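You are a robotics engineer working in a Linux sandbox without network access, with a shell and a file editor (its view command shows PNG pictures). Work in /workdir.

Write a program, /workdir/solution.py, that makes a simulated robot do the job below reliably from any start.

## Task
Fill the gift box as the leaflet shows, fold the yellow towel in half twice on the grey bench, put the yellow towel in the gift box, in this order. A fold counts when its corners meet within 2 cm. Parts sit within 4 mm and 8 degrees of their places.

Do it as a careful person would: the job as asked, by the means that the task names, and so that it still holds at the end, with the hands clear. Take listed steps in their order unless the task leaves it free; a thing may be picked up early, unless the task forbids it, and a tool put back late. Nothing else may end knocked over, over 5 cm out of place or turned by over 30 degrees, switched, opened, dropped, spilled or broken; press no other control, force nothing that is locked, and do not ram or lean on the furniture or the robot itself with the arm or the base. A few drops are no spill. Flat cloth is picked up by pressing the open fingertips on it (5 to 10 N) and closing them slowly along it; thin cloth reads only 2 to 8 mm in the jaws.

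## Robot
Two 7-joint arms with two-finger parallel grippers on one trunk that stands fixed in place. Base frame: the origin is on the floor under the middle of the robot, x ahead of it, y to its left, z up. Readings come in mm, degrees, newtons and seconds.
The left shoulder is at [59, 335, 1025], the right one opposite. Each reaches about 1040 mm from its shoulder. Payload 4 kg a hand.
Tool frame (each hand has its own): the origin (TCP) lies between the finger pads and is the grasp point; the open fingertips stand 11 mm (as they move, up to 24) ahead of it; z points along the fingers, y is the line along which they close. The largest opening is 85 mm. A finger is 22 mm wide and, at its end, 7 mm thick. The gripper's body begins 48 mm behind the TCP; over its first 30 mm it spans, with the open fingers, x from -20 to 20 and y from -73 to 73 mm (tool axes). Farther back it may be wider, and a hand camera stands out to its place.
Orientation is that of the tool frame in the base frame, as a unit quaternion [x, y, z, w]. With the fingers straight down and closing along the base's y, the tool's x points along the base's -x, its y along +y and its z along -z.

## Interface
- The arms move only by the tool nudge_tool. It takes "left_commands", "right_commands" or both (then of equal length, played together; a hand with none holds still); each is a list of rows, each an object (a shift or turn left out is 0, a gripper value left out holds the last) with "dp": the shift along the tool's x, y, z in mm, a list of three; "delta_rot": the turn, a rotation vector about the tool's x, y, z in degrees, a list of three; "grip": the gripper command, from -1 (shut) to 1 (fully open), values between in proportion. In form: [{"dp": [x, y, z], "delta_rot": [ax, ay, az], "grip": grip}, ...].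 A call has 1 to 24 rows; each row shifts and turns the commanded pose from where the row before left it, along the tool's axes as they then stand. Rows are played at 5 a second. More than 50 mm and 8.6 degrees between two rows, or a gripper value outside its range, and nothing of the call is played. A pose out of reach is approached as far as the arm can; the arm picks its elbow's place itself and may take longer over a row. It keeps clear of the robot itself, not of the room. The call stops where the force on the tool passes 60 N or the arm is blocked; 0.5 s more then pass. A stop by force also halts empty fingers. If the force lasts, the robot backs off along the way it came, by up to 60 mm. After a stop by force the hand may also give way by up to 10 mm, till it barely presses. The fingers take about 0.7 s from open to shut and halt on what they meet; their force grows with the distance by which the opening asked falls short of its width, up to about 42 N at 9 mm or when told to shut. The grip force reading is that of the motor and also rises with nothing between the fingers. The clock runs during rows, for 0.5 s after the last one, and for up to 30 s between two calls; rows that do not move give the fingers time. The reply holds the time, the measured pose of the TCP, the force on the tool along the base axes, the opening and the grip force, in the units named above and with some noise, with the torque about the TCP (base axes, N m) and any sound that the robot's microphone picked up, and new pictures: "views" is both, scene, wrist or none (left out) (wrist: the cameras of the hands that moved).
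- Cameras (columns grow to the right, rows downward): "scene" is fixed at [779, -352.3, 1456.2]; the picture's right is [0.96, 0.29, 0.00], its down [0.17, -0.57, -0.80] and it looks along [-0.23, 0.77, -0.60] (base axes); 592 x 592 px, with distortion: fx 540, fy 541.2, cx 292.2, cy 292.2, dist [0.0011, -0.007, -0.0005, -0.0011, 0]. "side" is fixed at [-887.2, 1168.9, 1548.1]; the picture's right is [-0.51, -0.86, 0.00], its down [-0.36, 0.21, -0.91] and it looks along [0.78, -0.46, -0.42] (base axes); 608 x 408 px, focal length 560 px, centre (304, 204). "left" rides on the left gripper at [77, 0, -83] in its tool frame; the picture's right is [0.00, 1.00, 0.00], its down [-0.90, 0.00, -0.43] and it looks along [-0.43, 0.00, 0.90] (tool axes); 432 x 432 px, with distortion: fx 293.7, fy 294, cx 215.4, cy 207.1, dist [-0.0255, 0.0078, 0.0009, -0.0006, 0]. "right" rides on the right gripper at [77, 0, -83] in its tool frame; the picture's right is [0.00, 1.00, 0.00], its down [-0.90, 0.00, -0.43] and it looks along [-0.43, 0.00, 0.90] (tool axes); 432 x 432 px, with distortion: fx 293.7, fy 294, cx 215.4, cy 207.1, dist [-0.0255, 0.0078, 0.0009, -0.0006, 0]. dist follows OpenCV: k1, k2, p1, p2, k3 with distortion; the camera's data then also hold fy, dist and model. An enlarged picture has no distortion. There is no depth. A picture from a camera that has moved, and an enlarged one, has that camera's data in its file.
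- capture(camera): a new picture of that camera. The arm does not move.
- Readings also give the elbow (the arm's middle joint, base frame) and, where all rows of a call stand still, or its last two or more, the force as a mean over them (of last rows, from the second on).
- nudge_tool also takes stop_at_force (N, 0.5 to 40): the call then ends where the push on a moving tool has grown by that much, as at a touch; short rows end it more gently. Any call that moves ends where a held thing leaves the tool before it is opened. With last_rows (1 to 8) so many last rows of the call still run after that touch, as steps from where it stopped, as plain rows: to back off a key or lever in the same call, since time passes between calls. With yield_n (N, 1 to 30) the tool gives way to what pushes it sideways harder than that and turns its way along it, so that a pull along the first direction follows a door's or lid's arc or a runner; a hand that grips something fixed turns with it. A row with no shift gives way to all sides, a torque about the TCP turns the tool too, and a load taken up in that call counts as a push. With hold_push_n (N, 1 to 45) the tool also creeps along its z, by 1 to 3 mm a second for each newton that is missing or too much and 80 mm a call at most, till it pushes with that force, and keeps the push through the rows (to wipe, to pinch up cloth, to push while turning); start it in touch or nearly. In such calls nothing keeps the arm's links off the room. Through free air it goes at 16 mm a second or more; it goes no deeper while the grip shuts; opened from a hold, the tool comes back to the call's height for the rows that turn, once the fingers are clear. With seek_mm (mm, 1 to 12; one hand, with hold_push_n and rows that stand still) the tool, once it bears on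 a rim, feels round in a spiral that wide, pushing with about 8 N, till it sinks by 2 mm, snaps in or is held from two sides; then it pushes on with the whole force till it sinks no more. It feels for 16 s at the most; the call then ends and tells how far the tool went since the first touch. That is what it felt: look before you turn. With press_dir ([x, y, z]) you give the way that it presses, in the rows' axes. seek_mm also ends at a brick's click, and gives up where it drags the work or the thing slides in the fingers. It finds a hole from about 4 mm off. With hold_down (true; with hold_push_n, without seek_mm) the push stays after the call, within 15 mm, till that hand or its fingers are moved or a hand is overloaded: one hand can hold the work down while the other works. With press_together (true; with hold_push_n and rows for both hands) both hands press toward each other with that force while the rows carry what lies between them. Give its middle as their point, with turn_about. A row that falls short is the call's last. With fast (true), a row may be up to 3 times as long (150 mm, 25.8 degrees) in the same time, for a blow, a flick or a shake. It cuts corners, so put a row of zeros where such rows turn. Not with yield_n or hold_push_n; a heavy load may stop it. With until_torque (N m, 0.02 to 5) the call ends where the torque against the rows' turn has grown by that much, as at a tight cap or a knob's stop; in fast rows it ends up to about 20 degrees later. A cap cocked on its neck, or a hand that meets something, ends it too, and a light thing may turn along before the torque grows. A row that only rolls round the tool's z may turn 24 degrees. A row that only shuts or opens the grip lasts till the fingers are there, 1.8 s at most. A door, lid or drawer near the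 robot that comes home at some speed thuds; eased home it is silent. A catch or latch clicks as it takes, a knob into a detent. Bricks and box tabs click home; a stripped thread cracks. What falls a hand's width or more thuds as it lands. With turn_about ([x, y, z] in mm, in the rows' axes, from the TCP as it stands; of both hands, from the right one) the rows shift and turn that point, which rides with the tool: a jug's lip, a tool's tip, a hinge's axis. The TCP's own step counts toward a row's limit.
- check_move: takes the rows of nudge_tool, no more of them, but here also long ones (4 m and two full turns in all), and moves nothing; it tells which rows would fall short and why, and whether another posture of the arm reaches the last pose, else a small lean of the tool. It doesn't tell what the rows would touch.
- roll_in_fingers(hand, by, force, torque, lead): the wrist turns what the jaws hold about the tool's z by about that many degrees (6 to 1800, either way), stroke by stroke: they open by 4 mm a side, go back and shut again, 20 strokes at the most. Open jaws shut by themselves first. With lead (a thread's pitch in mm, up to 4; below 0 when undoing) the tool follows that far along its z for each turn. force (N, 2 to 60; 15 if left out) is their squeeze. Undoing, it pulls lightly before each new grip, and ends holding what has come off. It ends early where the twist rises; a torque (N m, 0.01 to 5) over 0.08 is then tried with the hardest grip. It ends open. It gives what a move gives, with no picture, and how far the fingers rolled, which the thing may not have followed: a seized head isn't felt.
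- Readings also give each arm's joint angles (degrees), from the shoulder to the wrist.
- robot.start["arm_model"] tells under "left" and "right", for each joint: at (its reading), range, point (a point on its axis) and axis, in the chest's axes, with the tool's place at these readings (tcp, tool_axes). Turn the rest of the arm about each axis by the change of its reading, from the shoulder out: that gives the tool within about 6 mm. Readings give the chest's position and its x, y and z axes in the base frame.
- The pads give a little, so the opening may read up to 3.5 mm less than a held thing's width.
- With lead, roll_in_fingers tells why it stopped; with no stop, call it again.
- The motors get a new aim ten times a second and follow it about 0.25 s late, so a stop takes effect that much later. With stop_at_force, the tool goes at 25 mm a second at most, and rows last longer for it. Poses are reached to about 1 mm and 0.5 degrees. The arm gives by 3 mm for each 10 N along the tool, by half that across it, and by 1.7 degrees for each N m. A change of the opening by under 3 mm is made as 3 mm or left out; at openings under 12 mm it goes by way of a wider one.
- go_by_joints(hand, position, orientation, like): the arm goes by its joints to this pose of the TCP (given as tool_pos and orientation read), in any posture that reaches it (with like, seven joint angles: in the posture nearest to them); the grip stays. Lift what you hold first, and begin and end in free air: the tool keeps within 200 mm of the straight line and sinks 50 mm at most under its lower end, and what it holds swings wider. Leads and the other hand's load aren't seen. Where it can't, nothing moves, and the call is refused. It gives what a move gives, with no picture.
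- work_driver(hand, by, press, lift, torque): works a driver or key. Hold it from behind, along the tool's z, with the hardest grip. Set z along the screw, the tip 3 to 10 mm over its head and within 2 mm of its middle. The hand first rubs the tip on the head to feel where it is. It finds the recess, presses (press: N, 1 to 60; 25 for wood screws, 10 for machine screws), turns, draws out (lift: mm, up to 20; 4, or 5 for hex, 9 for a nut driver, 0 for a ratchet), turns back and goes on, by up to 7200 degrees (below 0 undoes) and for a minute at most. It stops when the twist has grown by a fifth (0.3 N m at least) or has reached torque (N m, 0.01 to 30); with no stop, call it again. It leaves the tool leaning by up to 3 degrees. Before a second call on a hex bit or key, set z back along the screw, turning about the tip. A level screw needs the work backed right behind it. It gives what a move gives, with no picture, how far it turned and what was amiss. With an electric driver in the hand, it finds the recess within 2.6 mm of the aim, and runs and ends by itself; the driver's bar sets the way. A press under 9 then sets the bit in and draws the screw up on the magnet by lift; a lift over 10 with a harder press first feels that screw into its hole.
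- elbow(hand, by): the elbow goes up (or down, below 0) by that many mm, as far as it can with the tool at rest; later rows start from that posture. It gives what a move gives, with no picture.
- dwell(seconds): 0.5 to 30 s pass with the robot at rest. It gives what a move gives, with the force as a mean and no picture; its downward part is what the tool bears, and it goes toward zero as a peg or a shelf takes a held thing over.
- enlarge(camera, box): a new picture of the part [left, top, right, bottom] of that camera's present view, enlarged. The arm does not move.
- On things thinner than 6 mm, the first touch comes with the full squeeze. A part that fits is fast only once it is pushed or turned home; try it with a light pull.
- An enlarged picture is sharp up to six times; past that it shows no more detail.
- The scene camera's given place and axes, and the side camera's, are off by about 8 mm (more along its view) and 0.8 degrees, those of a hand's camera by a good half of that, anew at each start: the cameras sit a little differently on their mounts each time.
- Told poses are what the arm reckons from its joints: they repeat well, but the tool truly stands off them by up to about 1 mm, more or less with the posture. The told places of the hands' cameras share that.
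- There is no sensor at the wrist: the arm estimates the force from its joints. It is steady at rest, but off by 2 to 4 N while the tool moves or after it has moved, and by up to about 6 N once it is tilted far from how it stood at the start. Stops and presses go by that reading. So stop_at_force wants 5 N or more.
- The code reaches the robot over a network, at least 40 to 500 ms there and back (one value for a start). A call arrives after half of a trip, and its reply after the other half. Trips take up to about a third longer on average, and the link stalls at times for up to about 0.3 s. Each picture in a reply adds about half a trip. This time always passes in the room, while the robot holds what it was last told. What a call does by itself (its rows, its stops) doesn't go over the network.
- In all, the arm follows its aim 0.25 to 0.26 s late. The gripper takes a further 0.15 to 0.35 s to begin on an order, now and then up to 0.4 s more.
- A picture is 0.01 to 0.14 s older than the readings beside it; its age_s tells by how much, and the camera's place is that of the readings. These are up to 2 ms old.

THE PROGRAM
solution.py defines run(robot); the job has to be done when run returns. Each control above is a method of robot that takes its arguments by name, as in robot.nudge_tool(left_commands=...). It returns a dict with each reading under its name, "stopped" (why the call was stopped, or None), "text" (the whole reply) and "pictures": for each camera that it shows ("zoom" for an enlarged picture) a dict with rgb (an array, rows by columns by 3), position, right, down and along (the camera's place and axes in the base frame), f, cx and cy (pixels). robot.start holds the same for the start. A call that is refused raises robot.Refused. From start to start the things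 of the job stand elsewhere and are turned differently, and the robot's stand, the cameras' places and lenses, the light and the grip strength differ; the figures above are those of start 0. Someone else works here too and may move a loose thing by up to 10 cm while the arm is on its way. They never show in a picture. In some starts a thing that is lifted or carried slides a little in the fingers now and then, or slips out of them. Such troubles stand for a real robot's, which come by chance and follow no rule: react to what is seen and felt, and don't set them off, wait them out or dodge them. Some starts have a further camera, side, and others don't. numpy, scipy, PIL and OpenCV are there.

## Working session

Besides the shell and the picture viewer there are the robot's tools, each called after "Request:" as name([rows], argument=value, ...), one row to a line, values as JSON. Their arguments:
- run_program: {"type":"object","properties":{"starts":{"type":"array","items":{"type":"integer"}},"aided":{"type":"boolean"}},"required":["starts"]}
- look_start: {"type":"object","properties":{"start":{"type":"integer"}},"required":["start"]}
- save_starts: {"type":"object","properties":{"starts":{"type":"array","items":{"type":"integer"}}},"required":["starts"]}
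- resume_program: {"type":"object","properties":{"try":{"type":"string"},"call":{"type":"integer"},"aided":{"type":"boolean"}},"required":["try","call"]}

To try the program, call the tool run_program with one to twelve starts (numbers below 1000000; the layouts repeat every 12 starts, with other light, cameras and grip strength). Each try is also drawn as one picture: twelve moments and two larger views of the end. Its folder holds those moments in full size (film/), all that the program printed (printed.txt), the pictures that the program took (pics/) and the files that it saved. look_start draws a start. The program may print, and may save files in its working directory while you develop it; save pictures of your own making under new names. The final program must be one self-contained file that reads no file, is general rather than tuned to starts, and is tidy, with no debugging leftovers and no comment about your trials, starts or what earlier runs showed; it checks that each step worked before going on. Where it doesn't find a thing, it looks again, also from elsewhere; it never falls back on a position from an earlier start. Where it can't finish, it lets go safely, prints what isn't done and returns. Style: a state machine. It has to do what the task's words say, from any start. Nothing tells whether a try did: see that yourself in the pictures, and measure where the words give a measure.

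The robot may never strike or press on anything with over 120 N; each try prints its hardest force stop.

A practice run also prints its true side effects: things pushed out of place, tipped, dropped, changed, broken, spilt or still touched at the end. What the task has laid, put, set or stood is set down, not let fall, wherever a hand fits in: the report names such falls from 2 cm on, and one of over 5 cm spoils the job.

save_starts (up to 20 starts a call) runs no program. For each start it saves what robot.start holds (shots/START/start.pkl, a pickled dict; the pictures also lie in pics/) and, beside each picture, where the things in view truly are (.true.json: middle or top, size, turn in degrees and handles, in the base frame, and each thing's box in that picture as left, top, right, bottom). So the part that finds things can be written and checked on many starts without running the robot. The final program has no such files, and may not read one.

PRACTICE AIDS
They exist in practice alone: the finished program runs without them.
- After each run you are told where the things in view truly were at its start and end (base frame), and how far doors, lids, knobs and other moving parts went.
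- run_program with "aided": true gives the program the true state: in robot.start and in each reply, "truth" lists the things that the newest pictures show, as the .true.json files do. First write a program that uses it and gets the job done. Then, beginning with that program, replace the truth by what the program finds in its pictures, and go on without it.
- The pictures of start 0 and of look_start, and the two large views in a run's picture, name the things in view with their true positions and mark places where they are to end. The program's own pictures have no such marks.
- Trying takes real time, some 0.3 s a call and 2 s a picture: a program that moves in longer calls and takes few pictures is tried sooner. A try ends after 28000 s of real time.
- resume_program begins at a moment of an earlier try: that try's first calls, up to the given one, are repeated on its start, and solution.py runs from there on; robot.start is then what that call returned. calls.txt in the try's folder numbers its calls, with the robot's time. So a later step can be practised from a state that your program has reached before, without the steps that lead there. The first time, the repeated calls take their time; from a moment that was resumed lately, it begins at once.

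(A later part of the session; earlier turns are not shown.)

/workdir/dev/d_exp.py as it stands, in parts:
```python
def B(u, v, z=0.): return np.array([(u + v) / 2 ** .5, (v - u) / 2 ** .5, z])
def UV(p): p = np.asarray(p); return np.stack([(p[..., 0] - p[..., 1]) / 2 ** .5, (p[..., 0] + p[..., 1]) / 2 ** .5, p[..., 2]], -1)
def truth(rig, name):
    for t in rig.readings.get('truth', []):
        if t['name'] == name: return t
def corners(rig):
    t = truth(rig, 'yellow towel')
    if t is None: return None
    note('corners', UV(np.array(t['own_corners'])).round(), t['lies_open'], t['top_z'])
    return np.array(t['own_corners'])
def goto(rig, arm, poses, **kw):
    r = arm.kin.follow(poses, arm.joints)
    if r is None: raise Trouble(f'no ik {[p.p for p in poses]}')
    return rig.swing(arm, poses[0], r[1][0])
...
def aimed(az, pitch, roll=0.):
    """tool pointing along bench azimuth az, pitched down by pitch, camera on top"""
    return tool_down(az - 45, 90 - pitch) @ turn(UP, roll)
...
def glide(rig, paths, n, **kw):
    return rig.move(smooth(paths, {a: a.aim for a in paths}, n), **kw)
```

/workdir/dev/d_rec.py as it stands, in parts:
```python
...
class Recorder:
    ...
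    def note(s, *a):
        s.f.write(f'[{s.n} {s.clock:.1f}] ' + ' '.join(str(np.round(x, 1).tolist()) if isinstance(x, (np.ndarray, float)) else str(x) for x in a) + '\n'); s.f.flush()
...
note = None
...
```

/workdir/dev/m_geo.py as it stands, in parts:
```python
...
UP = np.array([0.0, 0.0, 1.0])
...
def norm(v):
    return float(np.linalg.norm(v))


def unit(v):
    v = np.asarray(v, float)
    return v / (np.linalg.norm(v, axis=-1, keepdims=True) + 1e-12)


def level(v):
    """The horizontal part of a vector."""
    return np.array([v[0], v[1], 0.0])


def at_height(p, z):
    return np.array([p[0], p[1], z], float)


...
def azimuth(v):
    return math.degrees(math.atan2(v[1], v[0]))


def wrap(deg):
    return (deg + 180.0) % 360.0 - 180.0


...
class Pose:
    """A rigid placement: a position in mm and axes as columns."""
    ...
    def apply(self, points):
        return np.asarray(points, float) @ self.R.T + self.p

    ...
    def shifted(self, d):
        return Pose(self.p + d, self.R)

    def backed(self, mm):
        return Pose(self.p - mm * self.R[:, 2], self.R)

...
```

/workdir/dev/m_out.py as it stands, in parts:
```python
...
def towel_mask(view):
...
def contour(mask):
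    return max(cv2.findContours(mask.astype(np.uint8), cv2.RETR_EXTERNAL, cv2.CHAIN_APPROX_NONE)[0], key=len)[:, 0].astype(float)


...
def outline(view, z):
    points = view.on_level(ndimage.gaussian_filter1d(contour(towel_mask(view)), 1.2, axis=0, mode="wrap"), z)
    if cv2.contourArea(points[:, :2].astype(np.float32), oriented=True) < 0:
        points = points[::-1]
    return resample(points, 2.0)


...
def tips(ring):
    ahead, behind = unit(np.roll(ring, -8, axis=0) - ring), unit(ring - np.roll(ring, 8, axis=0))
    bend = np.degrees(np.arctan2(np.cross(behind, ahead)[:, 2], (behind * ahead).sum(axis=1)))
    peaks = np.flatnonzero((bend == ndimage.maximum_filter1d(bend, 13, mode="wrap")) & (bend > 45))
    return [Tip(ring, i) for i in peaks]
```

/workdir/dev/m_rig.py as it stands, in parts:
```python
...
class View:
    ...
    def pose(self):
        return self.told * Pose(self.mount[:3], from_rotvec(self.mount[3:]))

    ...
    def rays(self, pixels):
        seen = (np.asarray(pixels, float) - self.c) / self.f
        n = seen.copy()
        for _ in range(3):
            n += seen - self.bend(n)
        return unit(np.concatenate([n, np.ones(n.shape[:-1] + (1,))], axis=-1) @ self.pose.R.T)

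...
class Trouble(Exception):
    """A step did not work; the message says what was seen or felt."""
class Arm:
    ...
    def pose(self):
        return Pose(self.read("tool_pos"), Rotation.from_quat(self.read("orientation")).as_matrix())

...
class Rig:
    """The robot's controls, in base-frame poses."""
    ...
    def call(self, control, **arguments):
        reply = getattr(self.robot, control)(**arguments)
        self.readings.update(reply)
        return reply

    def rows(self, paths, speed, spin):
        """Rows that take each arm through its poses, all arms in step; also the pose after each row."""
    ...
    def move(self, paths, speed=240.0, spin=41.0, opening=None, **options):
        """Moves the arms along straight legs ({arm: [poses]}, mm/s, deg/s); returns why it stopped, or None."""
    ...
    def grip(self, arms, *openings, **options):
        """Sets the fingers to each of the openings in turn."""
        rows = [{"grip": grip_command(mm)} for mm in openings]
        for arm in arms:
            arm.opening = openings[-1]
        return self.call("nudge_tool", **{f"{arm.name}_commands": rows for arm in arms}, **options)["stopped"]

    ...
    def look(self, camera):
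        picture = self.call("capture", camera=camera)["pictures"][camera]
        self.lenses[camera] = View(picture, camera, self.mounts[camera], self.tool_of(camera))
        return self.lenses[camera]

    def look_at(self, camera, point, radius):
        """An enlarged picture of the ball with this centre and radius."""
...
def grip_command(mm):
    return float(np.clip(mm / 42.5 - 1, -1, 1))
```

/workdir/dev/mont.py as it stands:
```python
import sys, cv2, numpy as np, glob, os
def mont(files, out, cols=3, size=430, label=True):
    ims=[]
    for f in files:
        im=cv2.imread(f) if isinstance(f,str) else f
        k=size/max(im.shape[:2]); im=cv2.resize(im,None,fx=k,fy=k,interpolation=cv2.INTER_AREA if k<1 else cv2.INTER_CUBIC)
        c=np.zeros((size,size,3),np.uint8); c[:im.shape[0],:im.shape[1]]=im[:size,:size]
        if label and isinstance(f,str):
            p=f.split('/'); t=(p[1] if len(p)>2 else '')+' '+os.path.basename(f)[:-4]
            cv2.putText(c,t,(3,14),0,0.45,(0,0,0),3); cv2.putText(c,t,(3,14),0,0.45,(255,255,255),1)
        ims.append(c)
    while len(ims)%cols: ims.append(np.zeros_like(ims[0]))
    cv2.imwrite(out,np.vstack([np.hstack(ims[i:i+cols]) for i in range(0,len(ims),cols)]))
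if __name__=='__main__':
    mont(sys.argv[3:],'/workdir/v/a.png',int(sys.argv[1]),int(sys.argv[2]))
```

Request:
run_program(starts=[0,1,3,7,10,11], aided=true)

```text
start 0: the program ran to its end; ended at 99 s after 58 calls; force stops 0; side effects: rally towel is still touched; picture: runs/009_start0/film.png
truly, at the start (base frame, mm): gift box middle [738.0, 257.0, 758.0], turned 33.0 degrees; orange souvenir cup middle [350.0, 728.0, 780.0], turned -128.0 degrees; green sticker roll middle [271.0, 662.0, 772.0], turned -164.0 degrees; purple pin box middle [140.0, 599.0, 755.0], turned -57.0 degrees; pink bead box middle [412.0, 661.0, 770.0], turned -128.0 degrees; red face paint stick middle [474.0, 711.0, 749.0], turned 45.0 degrees; blue face paint stick middle [225.0, 592.0, 784.0], turned 169.0 degrees; black face paint stick middle [307.0, 552.0, 775.0], turned -155.0 degrees; teal face paint stick middle [289.0, 747.0, 784.0], turned -62.0 degrees; yellow towel middle [533.0, 498.0, 769.0], its own corners [[469.0, 410.0, 744.0], [542.0, 488.0, 742.0], [575.0, 604.0, 756.0], [504.0, 439.0, 800.0]], 16% lying open; grey bench top [912.0, 361.0, 740.0], turned -45.0 degrees; gift box top [779.0, 284.0, 744.0], turned 33.0 degrees; keepsake board middle [308.0, 689.0, 751.0], turned -45.0 degrees
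truly, at the end (base frame, mm): gift box middle [738.0, 257.0, 758.0], turned 33.0 degrees; orange souvenir cup middle [350.0, 728.0, 780.0], turned -128.0 degrees; green sticker roll middle [271.0, 662.0, 772.0], turned -164.0 degrees; purple pin box middle [140.0, 599.0, 755.0], turned -57.0 degrees; pink bead box middle [412.0, 661.0, 770.0], turned -128.0 degrees; red face paint stick middle [474.0, 711.0, 749.0], turned 45.0 degrees; blue face paint stick middle [225.0, 592.0, 784.0], turned 169.0 degrees; black face paint stick middle [307.0, 552.0, 775.0], turned -155.0 degrees; teal face paint stick middle [289.0, 747.0, 784.0], turned -62.0 degrees; yellow towel middle [386.0, 504.0, 1101.0], its own corners [[243.0, 617.0, 968.0], [483.0, 529.0, 1070.0], [473.0, 468.0, 1331.0], [404.0, 520.0, 959.0]], 19% lying open; grey bench top [912.0, 361.0, 740.0], turned -45.0 degrees; gift box top [779.0, 284.0, 744.0], turned 33.0 degrees; keepsake board middle [308.0, 689.0, 751.0], turned -45.0 degrees

start 1: the program ran to its end; ended at 112 s after 51 calls; force stops 0; side effects: rally towel is still touched; picture: runs/009_start1/film.png
truly, at the start (base frame, mm): gift box middle [783.0, 183.0, 758.0], turned -46.0 degrees; orange souvenir cup middle [462.0, 789.0, 760.0], turned -38.0 degrees; green sticker roll middle [330.0, 659.0, 772.0], turned 119.0 degrees; purple pin box middle [298.0, 603.0, 774.0], turned 140.0 degrees; pink bead box middle [378.0, 694.0, 779.0], turned -62.0 degrees; red face paint stick middle [367.0, 776.0, 775.0], turned -134.0 degrees; blue face paint stick middle [188.0, 590.0, 775.0], turned 135.0 degrees; black face paint stick middle [373.0, 600.0, 784.0], turned -135.0 degrees; teal face paint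 stick middle [290.0, 468.0, 775.0], turned -145.0 degrees; yellow towel middle [572.0, 416.0, 771.0], its own corners [[503.0, 330.0, 743.0], [582.0, 407.0, 743.0], [622.0, 511.0, 753.0], [535.0, 372.0, 808.0]], 17% lying open; grey bench top [948.0, 325.0, 740.0], turned -45.0 degrees; gift box top [817.0, 148.0, 744.0], turned -46.0 degrees; keepsake board middle [343.0, 633.0, 751.0], turned -45.0 degrees; leaflet middle [766.0, 615.0, 873.0], turned -48.0 degrees
truly, at the end (base frame, mm): gift box middle [783.0, 183.0, 758.0], turned -46.0 degrees; orange souvenir cup middle [462.0, 789.0, 760.0], turned -38.0 degrees; green sticker roll middle [330.0, 659.0, 772.0], turned 119.0 degrees; purple pin box middle [298.0, 603.0, 774.0], turned 140.0 degrees; pink bead box middle [378.0, 694.0, 779.0], turned -62.0 degrees; red face paint stick middle [367.0, 776.0, 775.0], turned -134.0 degrees; blue face paint stick middle [188.0, 590.0, 775.0], turned 135.0 degrees; black face paint stick middle [406.0, 567.0, 749.0], turned 102.0 degrees; teal face paint stick middle [290.0, 468.0, 775.0], turned -145.0 degrees; yellow towel middle [524.0, 501.0, 753.0], its own corners [[391.0, 495.0, 748.0], [479.0, 541.0, 748.0], [592.0, 340.0, 743.0], [522.0, 447.0, 743.0]], 39% lying open; grey bench top [948.0, 325.0, 740.0], turned -45.0 degrees; gift box top [817.0, 148.0, 744.0], turned -46.0 degrees; keepsake board middle [343.0, 633.0, 751.0], turned -45.0 degrees; leaflet middle [766.0, 615.0, 873.0], turned -48.0 degrees
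               ^^^^^^^^^^^^^^^^^^^^^^^^^^^^^^
<run_path>.Trouble: corner missed

start 3: the program ran to its end; ended at 107 s after 51 calls; force stops 0; side effects: rally towel is still touched; picture: runs/009_start3/film.png
truly, at the start (base frame, mm): gift box middle [767.0, 231.0, 758.0], turned 21.0 degrees; orange souvenir cup middle [382.0, 762.0, 780.0], turned 92.0 degrees; green sticker roll middle [293.0, 640.0, 772.0], turned 46.0 degrees; purple pin box middle [236.0, 613.0, 774.0], turned -42.0 degrees; pink bead box middle [419.0, 670.0, 779.0], turned -33.0 degrees; red face paint stick middle [259.0, 506.0, 775.0], turned -33.0 degrees; blue face paint stick middle [201.0, 679.0, 775.0], turned 160.0 degrees; black face paint stick middle [353.0, 682.0, 784.0], turned 58.0 degrees; teal face paint stick middle [209.0, 550.0, 775.0], turned -56.0 degrees; yellow towel middle [539.0, 490.0, 762.0], its own corners [[467.0, 407.0, 743.0], [553.0, 472.0, 743.0], [599.0, 587.0, 743.0], [392.0, 437.0, 743.0]], 29% lying open; grey bench top [912.0, 361.0, 740.0], turned -45.0 degrees; gift box top [813.0, 248.0, 744.0], turned 21.0 degrees; keepsake board middle [330.0, 666.0, 751.0], turned -42.0 degrees
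truly, at the end (base frame, mm): gift box middle [767.0, 231.0, 758.0], turned 21.0 degrees; orange souvenir cup middle [382.0, 762.0, 780.0], turned 92.0 degrees; green sticker roll middle [293.0, 640.0, 772.0], turned 46.0 degrees; purple pin box middle [236.0, 613.0, 774.0], turned -42.0 degrees; pink bead box middle [463.0, 643.0, 762.0], turned -108.0 degrees; red face paint stick middle [259.0, 506.0, 775.0], turned -33.0 degrees; blue face paint stick middle [201.0, 679.0, 775.0], turned 160.0 degrees; black face paint stick middle [377.0, 694.0, 759.0], turned 93.0 degrees; teal face paint stick middle [209.0, 550.0, 775.0], turned -56.0 degrees; yellow towel middle [471.0, 538.0, 758.0], its own corners [[370.0, 540.0, 743.0], [436.0, 390.0, 743.0], [622.0, 479.0, 743.0], [501.0, 545.0, 743.0]], 31% lying open; grey bench top [912.0, 361.0, 740.0], turned -45.0 degrees; gift box top [813.0, 248.0, 744.0], turned 21.0 degrees; keepsake board middle [330.0, 666.0, 751.0], turned -42.0 degrees; leaflet middle [786.0, 657.0, 873.0], turned -46.0 degrees
               ^^^^^^^^^^^^^^^^^^^^^^^^^^^^^^
<run_path>.Trouble: corner missed

start 7: the program ran to its end; ended at 85 s after 37 calls; force stops 0; side effects: rally towel is still touched; picture: runs/009_start7/film.png
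truly, at the start (base frame, mm): gift box middle [801.0, 200.0, 758.0], turned 21.0 degrees; orange souvenir cup middle [403.0, 741.0, 780.0], turned 19.0 degrees; green sticker roll middle [260.0, 683.0, 772.0], turned 124.0 degrees; purple pin box middle [241.0, 570.0, 774.0], turned 32.0 degrees; pink bead box middle [266.0, 771.0, 762.0], turned -60.0 degrees; red face paint stick middle [342.0, 694.0, 784.0], turned 150.0 degrees; blue face paint stick middle [366.0, 618.0, 784.0], turned 99.0 degrees; black face paint stick middle [458.0, 719.0, 784.0], turned 56.0 degrees; teal face paint stick middle [319.0, 797.0, 775.0], turned 48.0 degrees; yellow towel middle [573.0, 432.0, 770.0], its own corners [[514.0, 338.0, 743.0], [583.0, 424.0, 742.0], [613.0, 537.0, 754.0], [545.0, 387.0, 810.0]], 17% lying open; grey bench top [912.0, 361.0, 740.0], turned -45.0 degrees; gift box top [846.0, 217.0, 744.0], turned 21.0 degrees; keepsake board middle [326.0, 662.0, 751.0], turned -41.0 degrees
truly, at the end (base frame, mm): gift box middle [801.0, 200.0, 758.0], turned 21.0 degrees; orange souvenir cup middle [403.0, 741.0, 780.0], turned 19.0 degrees; green sticker roll middle [260.0, 683.0, 772.0], turned 124.0 degrees; purple pin box middle [241.0, 570.0, 774.0], turned 32.0 degrees; pink bead box middle [266.0, 771.0, 762.0], turned -60.0 degrees; red face paint stick middle [342.0, 694.0, 784.0], turned 150.0 degrees; blue face paint stick middle [366.0, 618.0, 784.0], turned 99.0 degrees; black face paint stick middle [458.0, 719.0, 784.0], turned 56.0 degrees; teal face paint stick middle [319.0, 797.0, 775.0], turned 48.0 degrees; yellow towel middle [592.0, 253.0, 770.0], its own corners [[514.0, 306.0, 759.0], [570.0, 351.0, 747.0], [738.0, 349.0,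 822.0], [629.0, 233.0, 771.0]], 29% lying open; grey bench top [912.0, 361.0, 740.0], turned -45.0 degrees; gift box top [846.0, 217.0, 744.0], turned 21.0 degrees; leaflet middle [811.0, 645.0, 873.0], turned -44.0 degrees; keepsake board middle [326.0, 662.0, 751.0], turned -41.0 degrees
                         ^^^^^^^^^^^^^^^^^^^^^^^^^
<run_path>.Trouble: B missed

start 10: the program ran to its end; ended at 115 s after 53 calls; force stops 0; side effects: rally towel is still touched; picture: runs/009_start10/film.png
truly, at the start (base frame, mm): gift box middle [808.0, 240.0, 758.0], turned 45.0 degrees; orange souvenir cup middle [256.0, 867.0, 760.0], turned 40.0 degrees; green sticker roll middle [230.0, 715.0, 772.0], turned -43.0 degrees; purple pin box middle [277.0, 582.0, 769.0], turned -12.0 degrees; pink bead box middle [276.0, 765.0, 779.0], turned -43.0 degrees; red face paint stick middle [233.0, 647.0, 784.0], turned 26.0 degrees; blue face paint stick middle [314.0, 684.0, 784.0], turned 42.0 degrees; black face paint stick middle [279.0, 480.0, 775.0], turned 17.0 degrees; teal face paint stick middle [139.0, 621.0, 775.0], turned 68.0 degrees; yellow towel middle [487.0, 526.0, 766.0], its own corners [[408.0, 451.0, 743.0], [499.0, 510.0, 743.0], [544.0, 625.0, 743.0], [431.0, 536.0, 803.0]], 23% lying open; grey bench top [877.0, 396.0, 740.0], turned -45.0 degrees; gift box top [843.0, 275.0, 744.0], turned 45.0 degrees; keepsake board middle [279.0, 717.0, 751.0], turned -43.0 degrees
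truly, at the end (base frame, mm): gift box middle [808.0, 240.0, 758.0], turned 45.0 degrees; orange souvenir cup middle [256.0, 867.0, 760.0], turned 40.0 degrees; green sticker roll middle [230.0, 715.0, 772.0], turned -43.0 degrees; purple pin box middle [277.0, 582.0, 769.0], turned -12.0 degrees; pink bead box middle [276.0, 765.0, 779.0], turned -43.0 degrees; red face paint stick middle [254.0, 681.0, 759.0], turned -31.0 degrees; blue face paint stick middle [314.0, 684.0, 784.0], turned 42.0 degrees; black face paint stick middle [279.0, 480.0, 775.0], turned 17.0 degrees; teal face paint stick middle [139.0, 621.0, 775.0], turned 68.0 degrees; yellow towel middle [522.0, 480.0, 750.0], its own corners [[333.0, 465.0, 744.0], [395.0, 505.0, 751.0], [618.0, 360.0, 745.0], [573.0, 337.0, 741.0]], 48% lying open; grey bench top [877.0, 396.0, 740.0], turned -45.0 degrees; gift box top [843.0, 275.0, 744.0], turned 45.0 degrees; keepsake board middle [279.0, 717.0, 751.0], turned -43.0 degrees; leaflet middle [753.0, 679.0, 873.0], turned -43.0 degrees
               ^^^^^^^^^^^^^^^^^^^^^^^^^^^^^^
<run_path>.Trouble: corner missed

start 11: the program ran to its end; ended at 129 s after 61 calls; force stops 0; side effects: rally towel is still touched; picture: runs/009_start11/film.png
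truly, at the start (base frame, mm): gift box middle [779.0, 220.0, 758.0], turned -64.0 degrees; orange souvenir cup middle [392.0, 849.0, 760.0], turned -36.0 degrees; green sticker roll middle [289.0, 659.0, 772.0], turned 95.0 degrees; purple pin box middle [184.0, 628.0, 774.0], turned 23.0 degrees; pink bead box middle [306.0, 739.0, 779.0], turned 66.0 degrees; red face paint stick middle [282.0, 524.0, 775.0], turned 168.0 degrees; blue face paint stick middle [227.0, 738.0, 749.0], turned -135.0 degrees; black face paint stick middle [339.0, 587.0, 775.0], turned 5.0 degrees; teal face paint stick middle [198.0, 572.0, 775.0], turned -67.0 degrees; yellow towel middle [626.0, 504.0, 764.0], its own corners [[586.0, 402.0, 743.0], [643.0, 500.0, 743.0], [635.0, 616.0, 743.0], [537.0, 401.0, 743.0]], 26% lying open; grey bench top [912.0, 361.0, 740.0], turned -45.0 degrees; gift box top [801.0, 176.0, 744.0], turned -64.0 degrees; keepsake board middle [308.0, 668.0, 751.0], turned -45.0 degrees
truly, at the end (base frame, mm): gift box middle [779.0, 220.0, 758.0], turned -64.0 degrees; orange souvenir cup middle [392.0, 849.0, 760.0], turned -36.0 degrees; green sticker roll middle [289.0, 659.0, 772.0], turned 95.0 degrees; purple pin box middle [184.0, 628.0, 774.0], turned 23.0 degrees; pink bead box middle [306.0, 739.0, 779.0], turned 66.0 degrees; red face paint stick middle [320.0, 523.0, 750.0], turned 55.0 degrees; blue face paint stick middle [227.0, 738.0, 749.0], turned -135.0 degrees; black face paint stick middle [401.0, 567.0, 750.0], turned -57.0 degrees; teal face paint stick middle [198.0, 572.0, 775.0], turned -67.0 degrees; yellow towel middle [474.0, 542.0, 759.0], its own corners [[468.0, 564.0, 744.0], [567.0, 395.0, 743.0], [616.0, 504.0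, 744.0], [346.0, 608.0, 742.0]], 36% lying open; grey bench top [912.0, 361.0, 740.0], turned -45.0 degrees; gift box top [801.0, 176.0, 744.0], turned -64.0 degrees; keepsake board middle [308.0, 668.0, 751.0], turned -45.0 degrees; leaflet middle [815.0, 628.0, 873.0], turned -48.0 degrees
               ^^^^^^^^^^^^^^^^^^^^^^^^^^^^^^
<run_path>.Trouble: corner missed
```

```bash
cd /workdir; dev/lg 009 'PINCH\|TAKE\|tip\|STOP\|!\|Trouble\|Error\|real'
```

```text
== runs/009_start0
[5 20.7] PINCH left w 4.8 [47,673.3,786.9] z0 790.4 corner [-1,-0.8,-15.9]
[12 29.2] tip [26.1,620,909.1] err [57.2,-57.4,4.1]
[16 33.8] TAKE right w 0 S 400.1 corner in tool [-14.6,-41.8,69.2]
[24 40.3] tip [19.5,634.7,907.8] err [57.7,-38.5,2.8]
[28 46] TAKE right w 4.5 S 399 corner in tool [-14.4,-15.1,69.2]
[36 60.3] tip [-12,673.4,883.6] err [32.6,2.3,3.6]
[40 66] TAKE left w 2 S 426.6 corner in tool [20.6,-1,-6.4]
[50 82.1] tip [46.5,618,921.7] err [-2.3,-7.8,6.7]
[54 87.1] TAKE right w 3.1 S 389.1 corner in tool [-21.3,-0.3,18.1]
[58 99] real 396.8
== runs/009_start1
[5 18.7] PINCH left w 4.4 [129.8,641.4,780.7] z0 784 corner [-1.1,-51.7,-28.7]
[12 29.3] tip [140.8,648.1,884.4] err [-1.3,-13,0.4]
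[16 35.6] TAKE right w 2.9 S 425.4 corner in tool [-16.4,-0.4,21.7]
[24 51.9] tip [18.2,681.8,866.3] err [12.5,-32.4,-13.7]
[28 60.7] TAKE left w 4.8 S 450.6 corner in tool [1.8,2,26.9]
[37 82.5] PINCH left w 4.4 [103.6,653,767.5] z0 767 corner [-4.6,-11,-26.5]
[49 108.9] PINCH left w 2.3 [-65.5,651.5,772.5] z0 771.3 corner [-8,-25,-24.5]
[51 112.3] PINCH right w 0 [157.5,657.8,767.7] z0 773.1 corner [20.6,1.3,-24.7]
<run_path>.Trouble: corner missed
[51 112.3] real 409.1
== runs/009_start10
[5 22.2] PINCH left w 7.9 [-8.6,656.6,778.9] z0 781.9 corner [-8.3,-49.9,-28.9]
[12 32.7] tip [53.2,713.6,885] err [-6.9,11.5,-3]
[16 40.1] TAKE right w 3.1 S 425.5 corner in tool [-7.8,0.2,20.5]
[26 57.1] tip [35.2,669.4,820.2] err [14.7,-0.3,-0.8]
[30 64.5] TAKE left w 2.4 S 492.3 corner in tool [9.7,0.1,9.6]
[39 86] PINCH left w 4.3 [96.4,603.4,767] z0 766.5 corner [-4.5,-12.3,-26]
[51 110.9] PINCH left w 6.5 [-80.9,568.8,767.6] z0 766.2 corner [-12.4,-4.5,-23.6]
[53 115] PINCH right w 0 [157.2,629.5,764.5] z0 770.7 corner [9.7,13.9,-23.5]
<run_path>.Trouble: corner missed
[53 115] real 401
== runs/009_start11
[5 18.7] PINCH left w 7 [45.5,742.3,772.1] z0 771.2 corner [55.6,65.9,-29.1]
[12 27.8] tip [49.4,657.2,999.9] err [0.7,6,-2.1]
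[16 37.1] TAKE right w 4.1 S 306.2 corner in tool [-16.7,-0.6,2.8]
[24 53.1] tip [-43.5,594.5,844.4] err [-47,5.5,6.4]
[28 58.2] TAKE left w 0 S 478.6 corner in tool [8.7,-6.6,75.6]
[34 65.7] tip [32.9,591.3,854.7] err [6.7,-4.7,4.7]
[38 71.6] TAKE left w 3 S 472.4 corner in tool [17.4,-0.9,4.2]
[47 95.2] PINCH left w 6.3 [75.8,774.3,771.2] z0 771.3 corner [2,-21.9,-29.2]
[59 125.8] PINCH left w 4.1 [-169.5,677.5,767.7] z0 766.7 corner [-15.8,-2.9,-25.7]
[61 128.9] PINCH right w 0 [105,676.5,769.3] z0 774.7 corner [16.6,3.7,-26.3]
<run_path>.Trouble: corner missed
[61 128.9] real 469
== runs/009_start3
[5 17.7] PINCH left w 4.4 [-1.7,650.7,767.9] z0 766.9 corner [49.8,-28.4,-24.9]
[12 27.1] tip [47.7,742.1,902.6] err [-10.3,49.1,-8.4]
[16 35.3] TAKE right w 2.1 S 414.4 corner in tool [-8.7,0.3,-30.3]
[24 50.8] tip [11.3,633,835.7] err [-11.3,-3.4,0.7]
[28 56.9] TAKE left w 2.3 S 475.8 corner in tool [9.6,-0.4,21.6]
[37 77.4] PINCH left w 3.6 [114.2,723.4,771] z0 771.7 corner [4.6,-16.3,-29]
[38 81.7]   ! ['stops so far: 1']
[38 81.7] STOP stopped in row 15 (left hand): the arm was blocked; the commanded pose is now the measured one
[40 87.2]   ! ['stops so far: 2']
[40 87.2] STOP stopped in row 20 (right hand): the arm was blocked; the commanded pose is now the measured one
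[41 90.1]   ! ['stops so far: 2']
[42 91.2]   ! ['stops so far: 2']
[43 93.7]   ! ['stops so far: 2']
[44 95.5]   ! ['stops so far: 2']
[46 98]   ! ['stops so far: 2']
[47 99.3]   ! ['stops so far: 2']
[48 100.9]   ! ['stops so far: 2']
[49 103.5]   ! ['stops so far: 2']
[49 103.5] PINCH left w 2.9 [-90.8,662.1,772.7] z0 776.8 corner [-27.3,-19.4,-29.7]
[50 105.4]   ! ['stops so far: 2']
[51 106.9]   ! ['stops so far: 2']
[51 106.9] PINCH right w 0 [49.6,634.3,773.4] z0 775.3 corner [-17.1,-50.2,-30.4]
<run_path>.Trouble: corner missed
[51 106.9] real 413.3
== runs/009_start7
[5 19.2] PINCH left w 7.1 [126.3,655.5,781.4] z0 782.2 corner [-8.2,-1.4,2.6]
[12 29.7] tip [93.1,660.7,895.7] err [2.6,-1.2,12.7]
[16 41.5] TAKE right w 4.8 S 410.6 corner in tool [-28.5,0.6,18.5]
[24 57.9] tip [41.3,567.8,854.3] err [-13.8,-5,-4.7]
[28 64.5] TAKE left w 1.2 S 463.8 corner in tool [5.9,-2.1,33.2]
[37 85] PINCH left w 0 [146.7,659.5,768.9] z0 769.4 corner [8.1,-8.3,-21.9]
<run_path>.Trouble: B missed
[37 85] real 359.7
```

```bash
cd /workdir; cat > dev/pk <<'E'
#!/usr/bin/env python3
"""pk COLS SIZE RUN sel... : sel = cam:index list, e.g. left:-2 zoom:0 ; one row per start"""
import sys,glob
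sys.path.insert(0,'/workdir/dev'); from mont import mont
import numpy as np,os
os.chdir('/workdir'); fs=[]
for d in sorted(glob.glob(f'runs/{sys.argv[3]}*')):
    for s in sys.argv[4:]:
        c,i=s.split(':'); l=[f for f in sorted(glob.glob(f'{d}/pics/*_{c}.png')) if '/000_' not in f]
        try: fs.append(l[int(i)])
        except IndexError: fs.append(np.zeros((10,10,3),np.uint8))
mont(fs,'v/a.png',int(sys.argv[1]),int(sys.argv[2]))
E
chmod +x dev/pk; dev/pk 6 280 009_start[137] left:-2 zoom:0 left:-1
```

```text
(no output)
```

View /workdir/v/a.png

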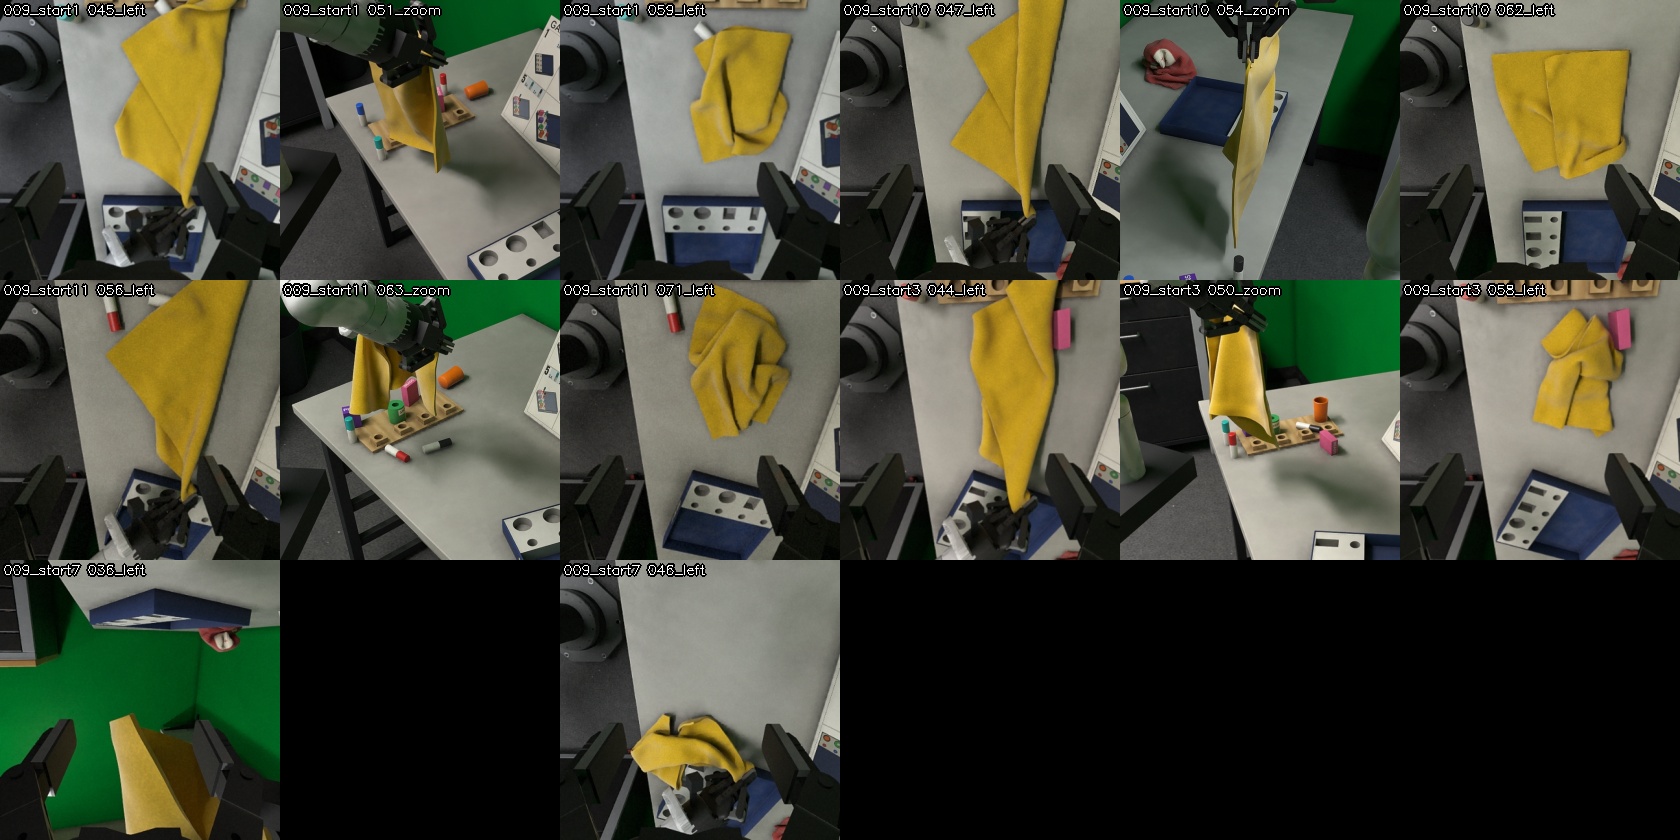

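```bash
cd /workdir; ls runs/009_start0/pics/*.png | xargs -n1 basename | tr '\n' ' '; grep corners runs/009_start0/log.txt | sed 's/\.0\b//g; s/, /,/g' | sed -n 3,8p; grep corners runs/009_start11/log.txt | sed 's/\.0\b//g; s/, /,/g' | sed -n 7,10p;  python3 dev/mont.py 6 280 $(ls runs/009_start0/pics/*_right.png | sed -n 2,7p) $(ls runs/009_start11/pics/*_left.png | sed -n 2,8p) $(ls runs/009_start3/pics/*_right.png | sed -n 2,5p)
```

```text
000_left.png 000_right.png 000_scene.png 000_side.png 012_right.png 014_right.png 016_right.png 020_right.png 026_right.png 028_right.png 030_right.png 034_right.png 043_left.png 045_left.png 049_left.png 058_right.png 060_right.png 062_right.png 066_right.png [7 26.6] corners [[45,599,1273],[-6,700,913],[-50,654,906],[6,646,1313]] 0.1 1334
[12 29.2] corners [[36,599,1272],[28,704,912],[-31,677,905],[6,646,1313]] 0.1 1333
[16 33.8] corners [[42,599,1272],[16,703,912],[-35,665,905],[6,646,1313]] 0.1 1333
[19 37.7] corners [[37,599,1271],[18,704,912],[-38,673,905],[6,646,1313]] 0.1 1333
[24 40.3] corners [[37,599,1271],[18,704,912],[-38,673,905],[6,646,1313]] 0.1 1333
[28 46] corners [[37,598,1272],[4,711,913],[-16,690,905],[6,646,1313]] 0.1 1333
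[21 51.5] corners [[38,649,944],[61,648,1332],[109,631,1096],[98,630,844]] 0.1 1332
[24 53.1] corners [[-13,663,948],[61,648,1332],[139,648,1104],[4,589,838]] 0.1 1332
[28 58.2] corners [[-27,659,962],[61,648,1345],[113,628,1110],[25,599,850]] 0.1 1345
[31 63.3] corners [[-15,668,960],[61,648,1345],[105,636,1106],[31,595,850]] 0.1 1345
```

View /workdir/v/a.png

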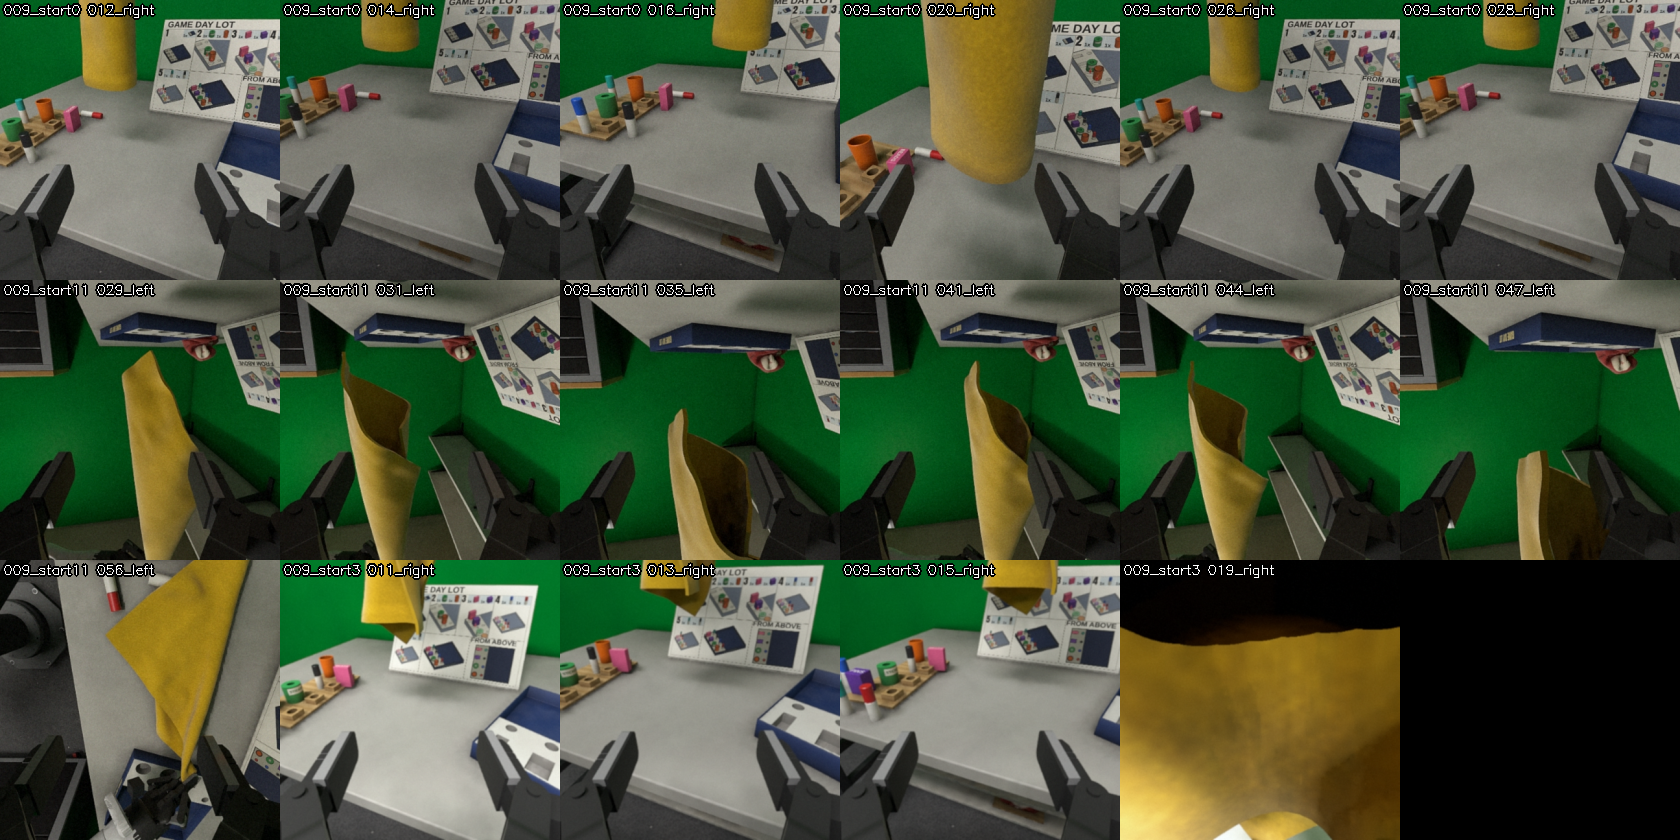

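```bash
cd /workdir
cat > dev/e7.py <<'E'

TOP = 740.
def hems(ring):
    """straight stretches of the outline as (a, b, clean_a, clean_b), counter-clockwise"""
    pts = ring[:, :2].astype(np.float32)
    idx = sorted(int(np.argmin(np.linalg.norm(pts - p, axis=1))) for p in cv2.approxPolyDP(pts, 5.0, True)[:, 0])
    while len(idx) > 3:
        bends = []
        for k in range(len(idx)):
            i, j = idx[k - 1], idx[(k + 1) % len(idx)]
            part = ring[np.arange(i, j + (len(ring) if j < i else 0) + 1) % len(ring)]
            d = part[-1] - part[0]
            bends.append(np.abs((part - part[0]) @ np.cross(UP, unit(d))).max() / (4 + 0.035 * norm(d)))
        if min(bends) > 1: break
        idx.pop(int(np.argmin(bends)))
    good = [t for t in tips(ring) if t.flaw < 2.2]
    out = []
    for k in range(len(idx)):
        ends = []
        for p in (ring[idx[k - 1]], ring[idx[k]]):
            t = min(good, key=lambda t: norm(t.p - p), default=None)
            ends.append((t.p, True) if t is not None and norm(t.p - p) < 14 else (p, False))
        out.append((ends[0][0], ends[1][0], ends[0][1], ends[1][1]))
    return out
def lowest_ray(view, towards):
    r = view.rays(contour(towel_mask(view))); e = r[:, 2] / np.abs(r @ towards)
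    return unit(r[e < e.min() + 0.004].mean(0))
class T:
    def __init__(s, rig):
        s.rig, s.L, s.R = rig, rig.left, rig.right
        s.u0 = UV(np.array(truth(rig, 'gift box')['centre']))[0] - 345
        s.standby = Pose(s.W(130, 330, 950), aimed(112, 10))
    def W(s, u, v, z): return B(s.u0 + u, v, z)
    def tool(s, arm, touch, az, pitch=90):
        """pose whose lowest fingertip edge is at `touch`"""
        for pitch in range(pitch, 5, -5):
            Rm = aimed(az, pitch); P = Pose(touch - Rm @ [-11 if pitch < 90 else 0, 0, 22.5], Rm)
            if norm(P.backed(arm.kin.hand).p - arm.kin.shoulder) < 708: return P
        raise Trouble('far')
    def pinch(s, goals, opening=36, push=7, feel=0):
        rig = s.rig
        rig.move({a: [P.shifted(UP * (feel or 14))] for a, P in goals.items()}, opening=opening)
        for a, P in goals.items(): rig.move({a: [P.shifted(-UP * 1)]}, speed=25, stop_at_force=5)
        z0 = [a.pose.p[2] for a in goals]
        mid = np.mean([P.p for P in goals.values()], axis=0); rows = {}
        for a, P in goals.items():
            y = np.sign(P.R[:, 1] @ (mid - P.p)) * (len(goals) - 1); r = []
            last = opening
            for w in (opening - 8, opening - 16, opening - 24, 0):
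                r.append({'grip': grip_command(w), 'dp': [0, y * (last - max(w, 6)) / 2, 0.01]}); last = w
            rows[a.name + '_commands'] = r + [{}, {}]; a.opening = 0
        rig.call('nudge_tool', **rows, hold_push_n=push)
        C = corners(rig)
        for a, z in zip(goals, z0):
            a.aim = a.pose
            note('PINCH', a.name, 'w', a.width, UV(a.pose.p), 'z0', z, 'F', a.force, 'corner', UV(min(C - a.pose.apply([0, 0, 24]), key=norm)))
        return all(a.width > 1.2 for a in goals)
    def letgo(s, arms):
        s.rig.grip(arms, 45)
        s.rig.move({a: [a.aim.shifted(UP * 70)] for a in arms})
    def survey(s):
        L, R = s.L, s.R; way = {L: [Pose(s.W(0, 650, 1040), aimed(90, 90))]}
        if norm(R.aim.p - s.standby.p) > 5: way[R] = [s.standby]
        s.rig.move(way, opening=85); v = s.rig.look('left'); corners(s.rig)
        return outline(v, TOP + 3.5)
    def one(s, p, az, feel=0):
        rig, L, R = s.rig, s.L, s.R
        P = s.tool(L, at_height(p, TOP + 3), az)
        if not s.pinch({L: P}, feel=feel): s.letgo([L]); return None
        glide(rig, {L: [P.shifted(UP * 180), Pose(s.W(0, 560, 1290), aimed(70, 60))]}, 20)
        if L.width < 1.2: return None
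        axis = L.aim.apply([0, 0, 24]); v = rig.look('right'); fwd = unit(level(axis - v.pose.p))
        try: r = lowest_ray(v, fwd); z = (v.pose.p + r * ((axis - v.pose.p) @ fwd) / (r @ fwd))[2]
        except Trouble: z = 1060
        n = axis[2] - z; C = corners(rig); note('HANG', n, 'true', axis[2] - C[:, 2].min())
        way = [(530, n - 10, 70), (600, n - 50, 75), (790, n - 85, 80), (880, n - 190, 80), (860, 70, 80)]
        note(rig.move({L: [s.tool(L, s.W(0, v, TOP + max(h, 70)), 85, p) for v, h, p in way]}, speed=200))
        s.letgo([L]); return n
    def two(s, a, b, ca, cb):
        rig, L, R = s.rig, s.L, s.R
        e = unit(b - a); n = np.cross(UP, e); az = azimuth(n) + 45
        Pl = s.tool(L, at_height(a + e * (21 if ca else 26) + n * 16, TOP + 3), az)
        Pr = s.tool(R, at_height(b - e * (21 if cb else 26) + n * 14, TOP + 3), np.clip(az, 80, 130), 85)
        rig.move({L: [Pl.shifted(UP * 90)], R: [Pr.shifted(UP * 90)]}, opening=36)
        if not s.pinch({L: Pl, R: Pr}): s.letgo([L, R]); return None
        h = norm(level(R.pose.apply([-8, 0, 24]) - L.pose.apply([0, 0, 24]))) / 2
        def pair(v, z, pl=90, pr=75): return s.tool(L, s.W(-h, v, TOP + z), 90, pl), s.tool(R, s.W(h, v, TOP + z), 95, pr)
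        def both(way, **kw):
            r = rig.move({L: [w[0] for w in way], R: [w[1] for w in way]}, **kw)
            if r: note('STOP', r)
        both([(L.aim.shifted(UP * 40), R.aim.shifted(UP * 40)), pair(600, 200, 85, 45), pair(530, 450, 70, 40)], speed=200)
        rig.look_at('scene', s.W(0, 530, 930), 280); corners(rig); note('W', L.width, R.width, L.force, R.force)
        both([pair(525, 405, 70, 40), pair(570, 380, 75, 40), pair(660, 355, 80, 35), pair(770, 225, 85, 25)], speed=150)
        rig.look('left'); corners(rig)
        if ca and cb and norm(b - a) > 255: note('FINAL'); return 'final'
        both([pair(785, 70, 85, 25)]); s.letgo([L, R]); return 420
    def run(s):
        rig, L, R = s.rig, s.L, s.R
        goto(rig, R, [s.standby]); goto(rig, L, [Pose(s.W(0, 650, 1040), aimed(90, 90))])
        n = None
        for i in range(7):
            ring = s.survey(); U = UV(ring); H = hems(ring)
            front = [h for h in H if abs(wrap(azimuth(h[1] - h[0]) + 45)) < 48 and UV(h[0] + h[1])[1] / 2 < U[:, 1].min() + 110]
            best = max(front, key=lambda h: norm(h[1] - h[0]) + 30 * (h[2] + h[3]), default=None)
            note('ITER', i, n, best and (UV(best[0])[:2].round().tolist(), UV(best[1])[:2].round().tolist(), round(norm(best[1] - best[0])), best[2], best[3]))
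            if n is None:
                mid = ring.mean(0); p = ring[np.argmin(U[:, 1])]
                r = s.one(mid + 0.5 * (p - mid), 90, 55)
            elif n > 385 and best and norm(best[1] - best[0]) > 150:
                r = s.two(*best)
            else:
                t = min(tips(ring), key=lambda t: min(t.flaw, 4) * 25 + UV(t.p)[1])
                r = s.one(t.p + t.inward * 27, np.clip(azimuth(t.inward) + 45, 30, 150))
            if r == 'final': break
            n = r or n
def run(robot):
    T(Rig(robot)).run()
E
dev/mk m_out.py e7.py
```

```text
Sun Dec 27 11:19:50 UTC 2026
```

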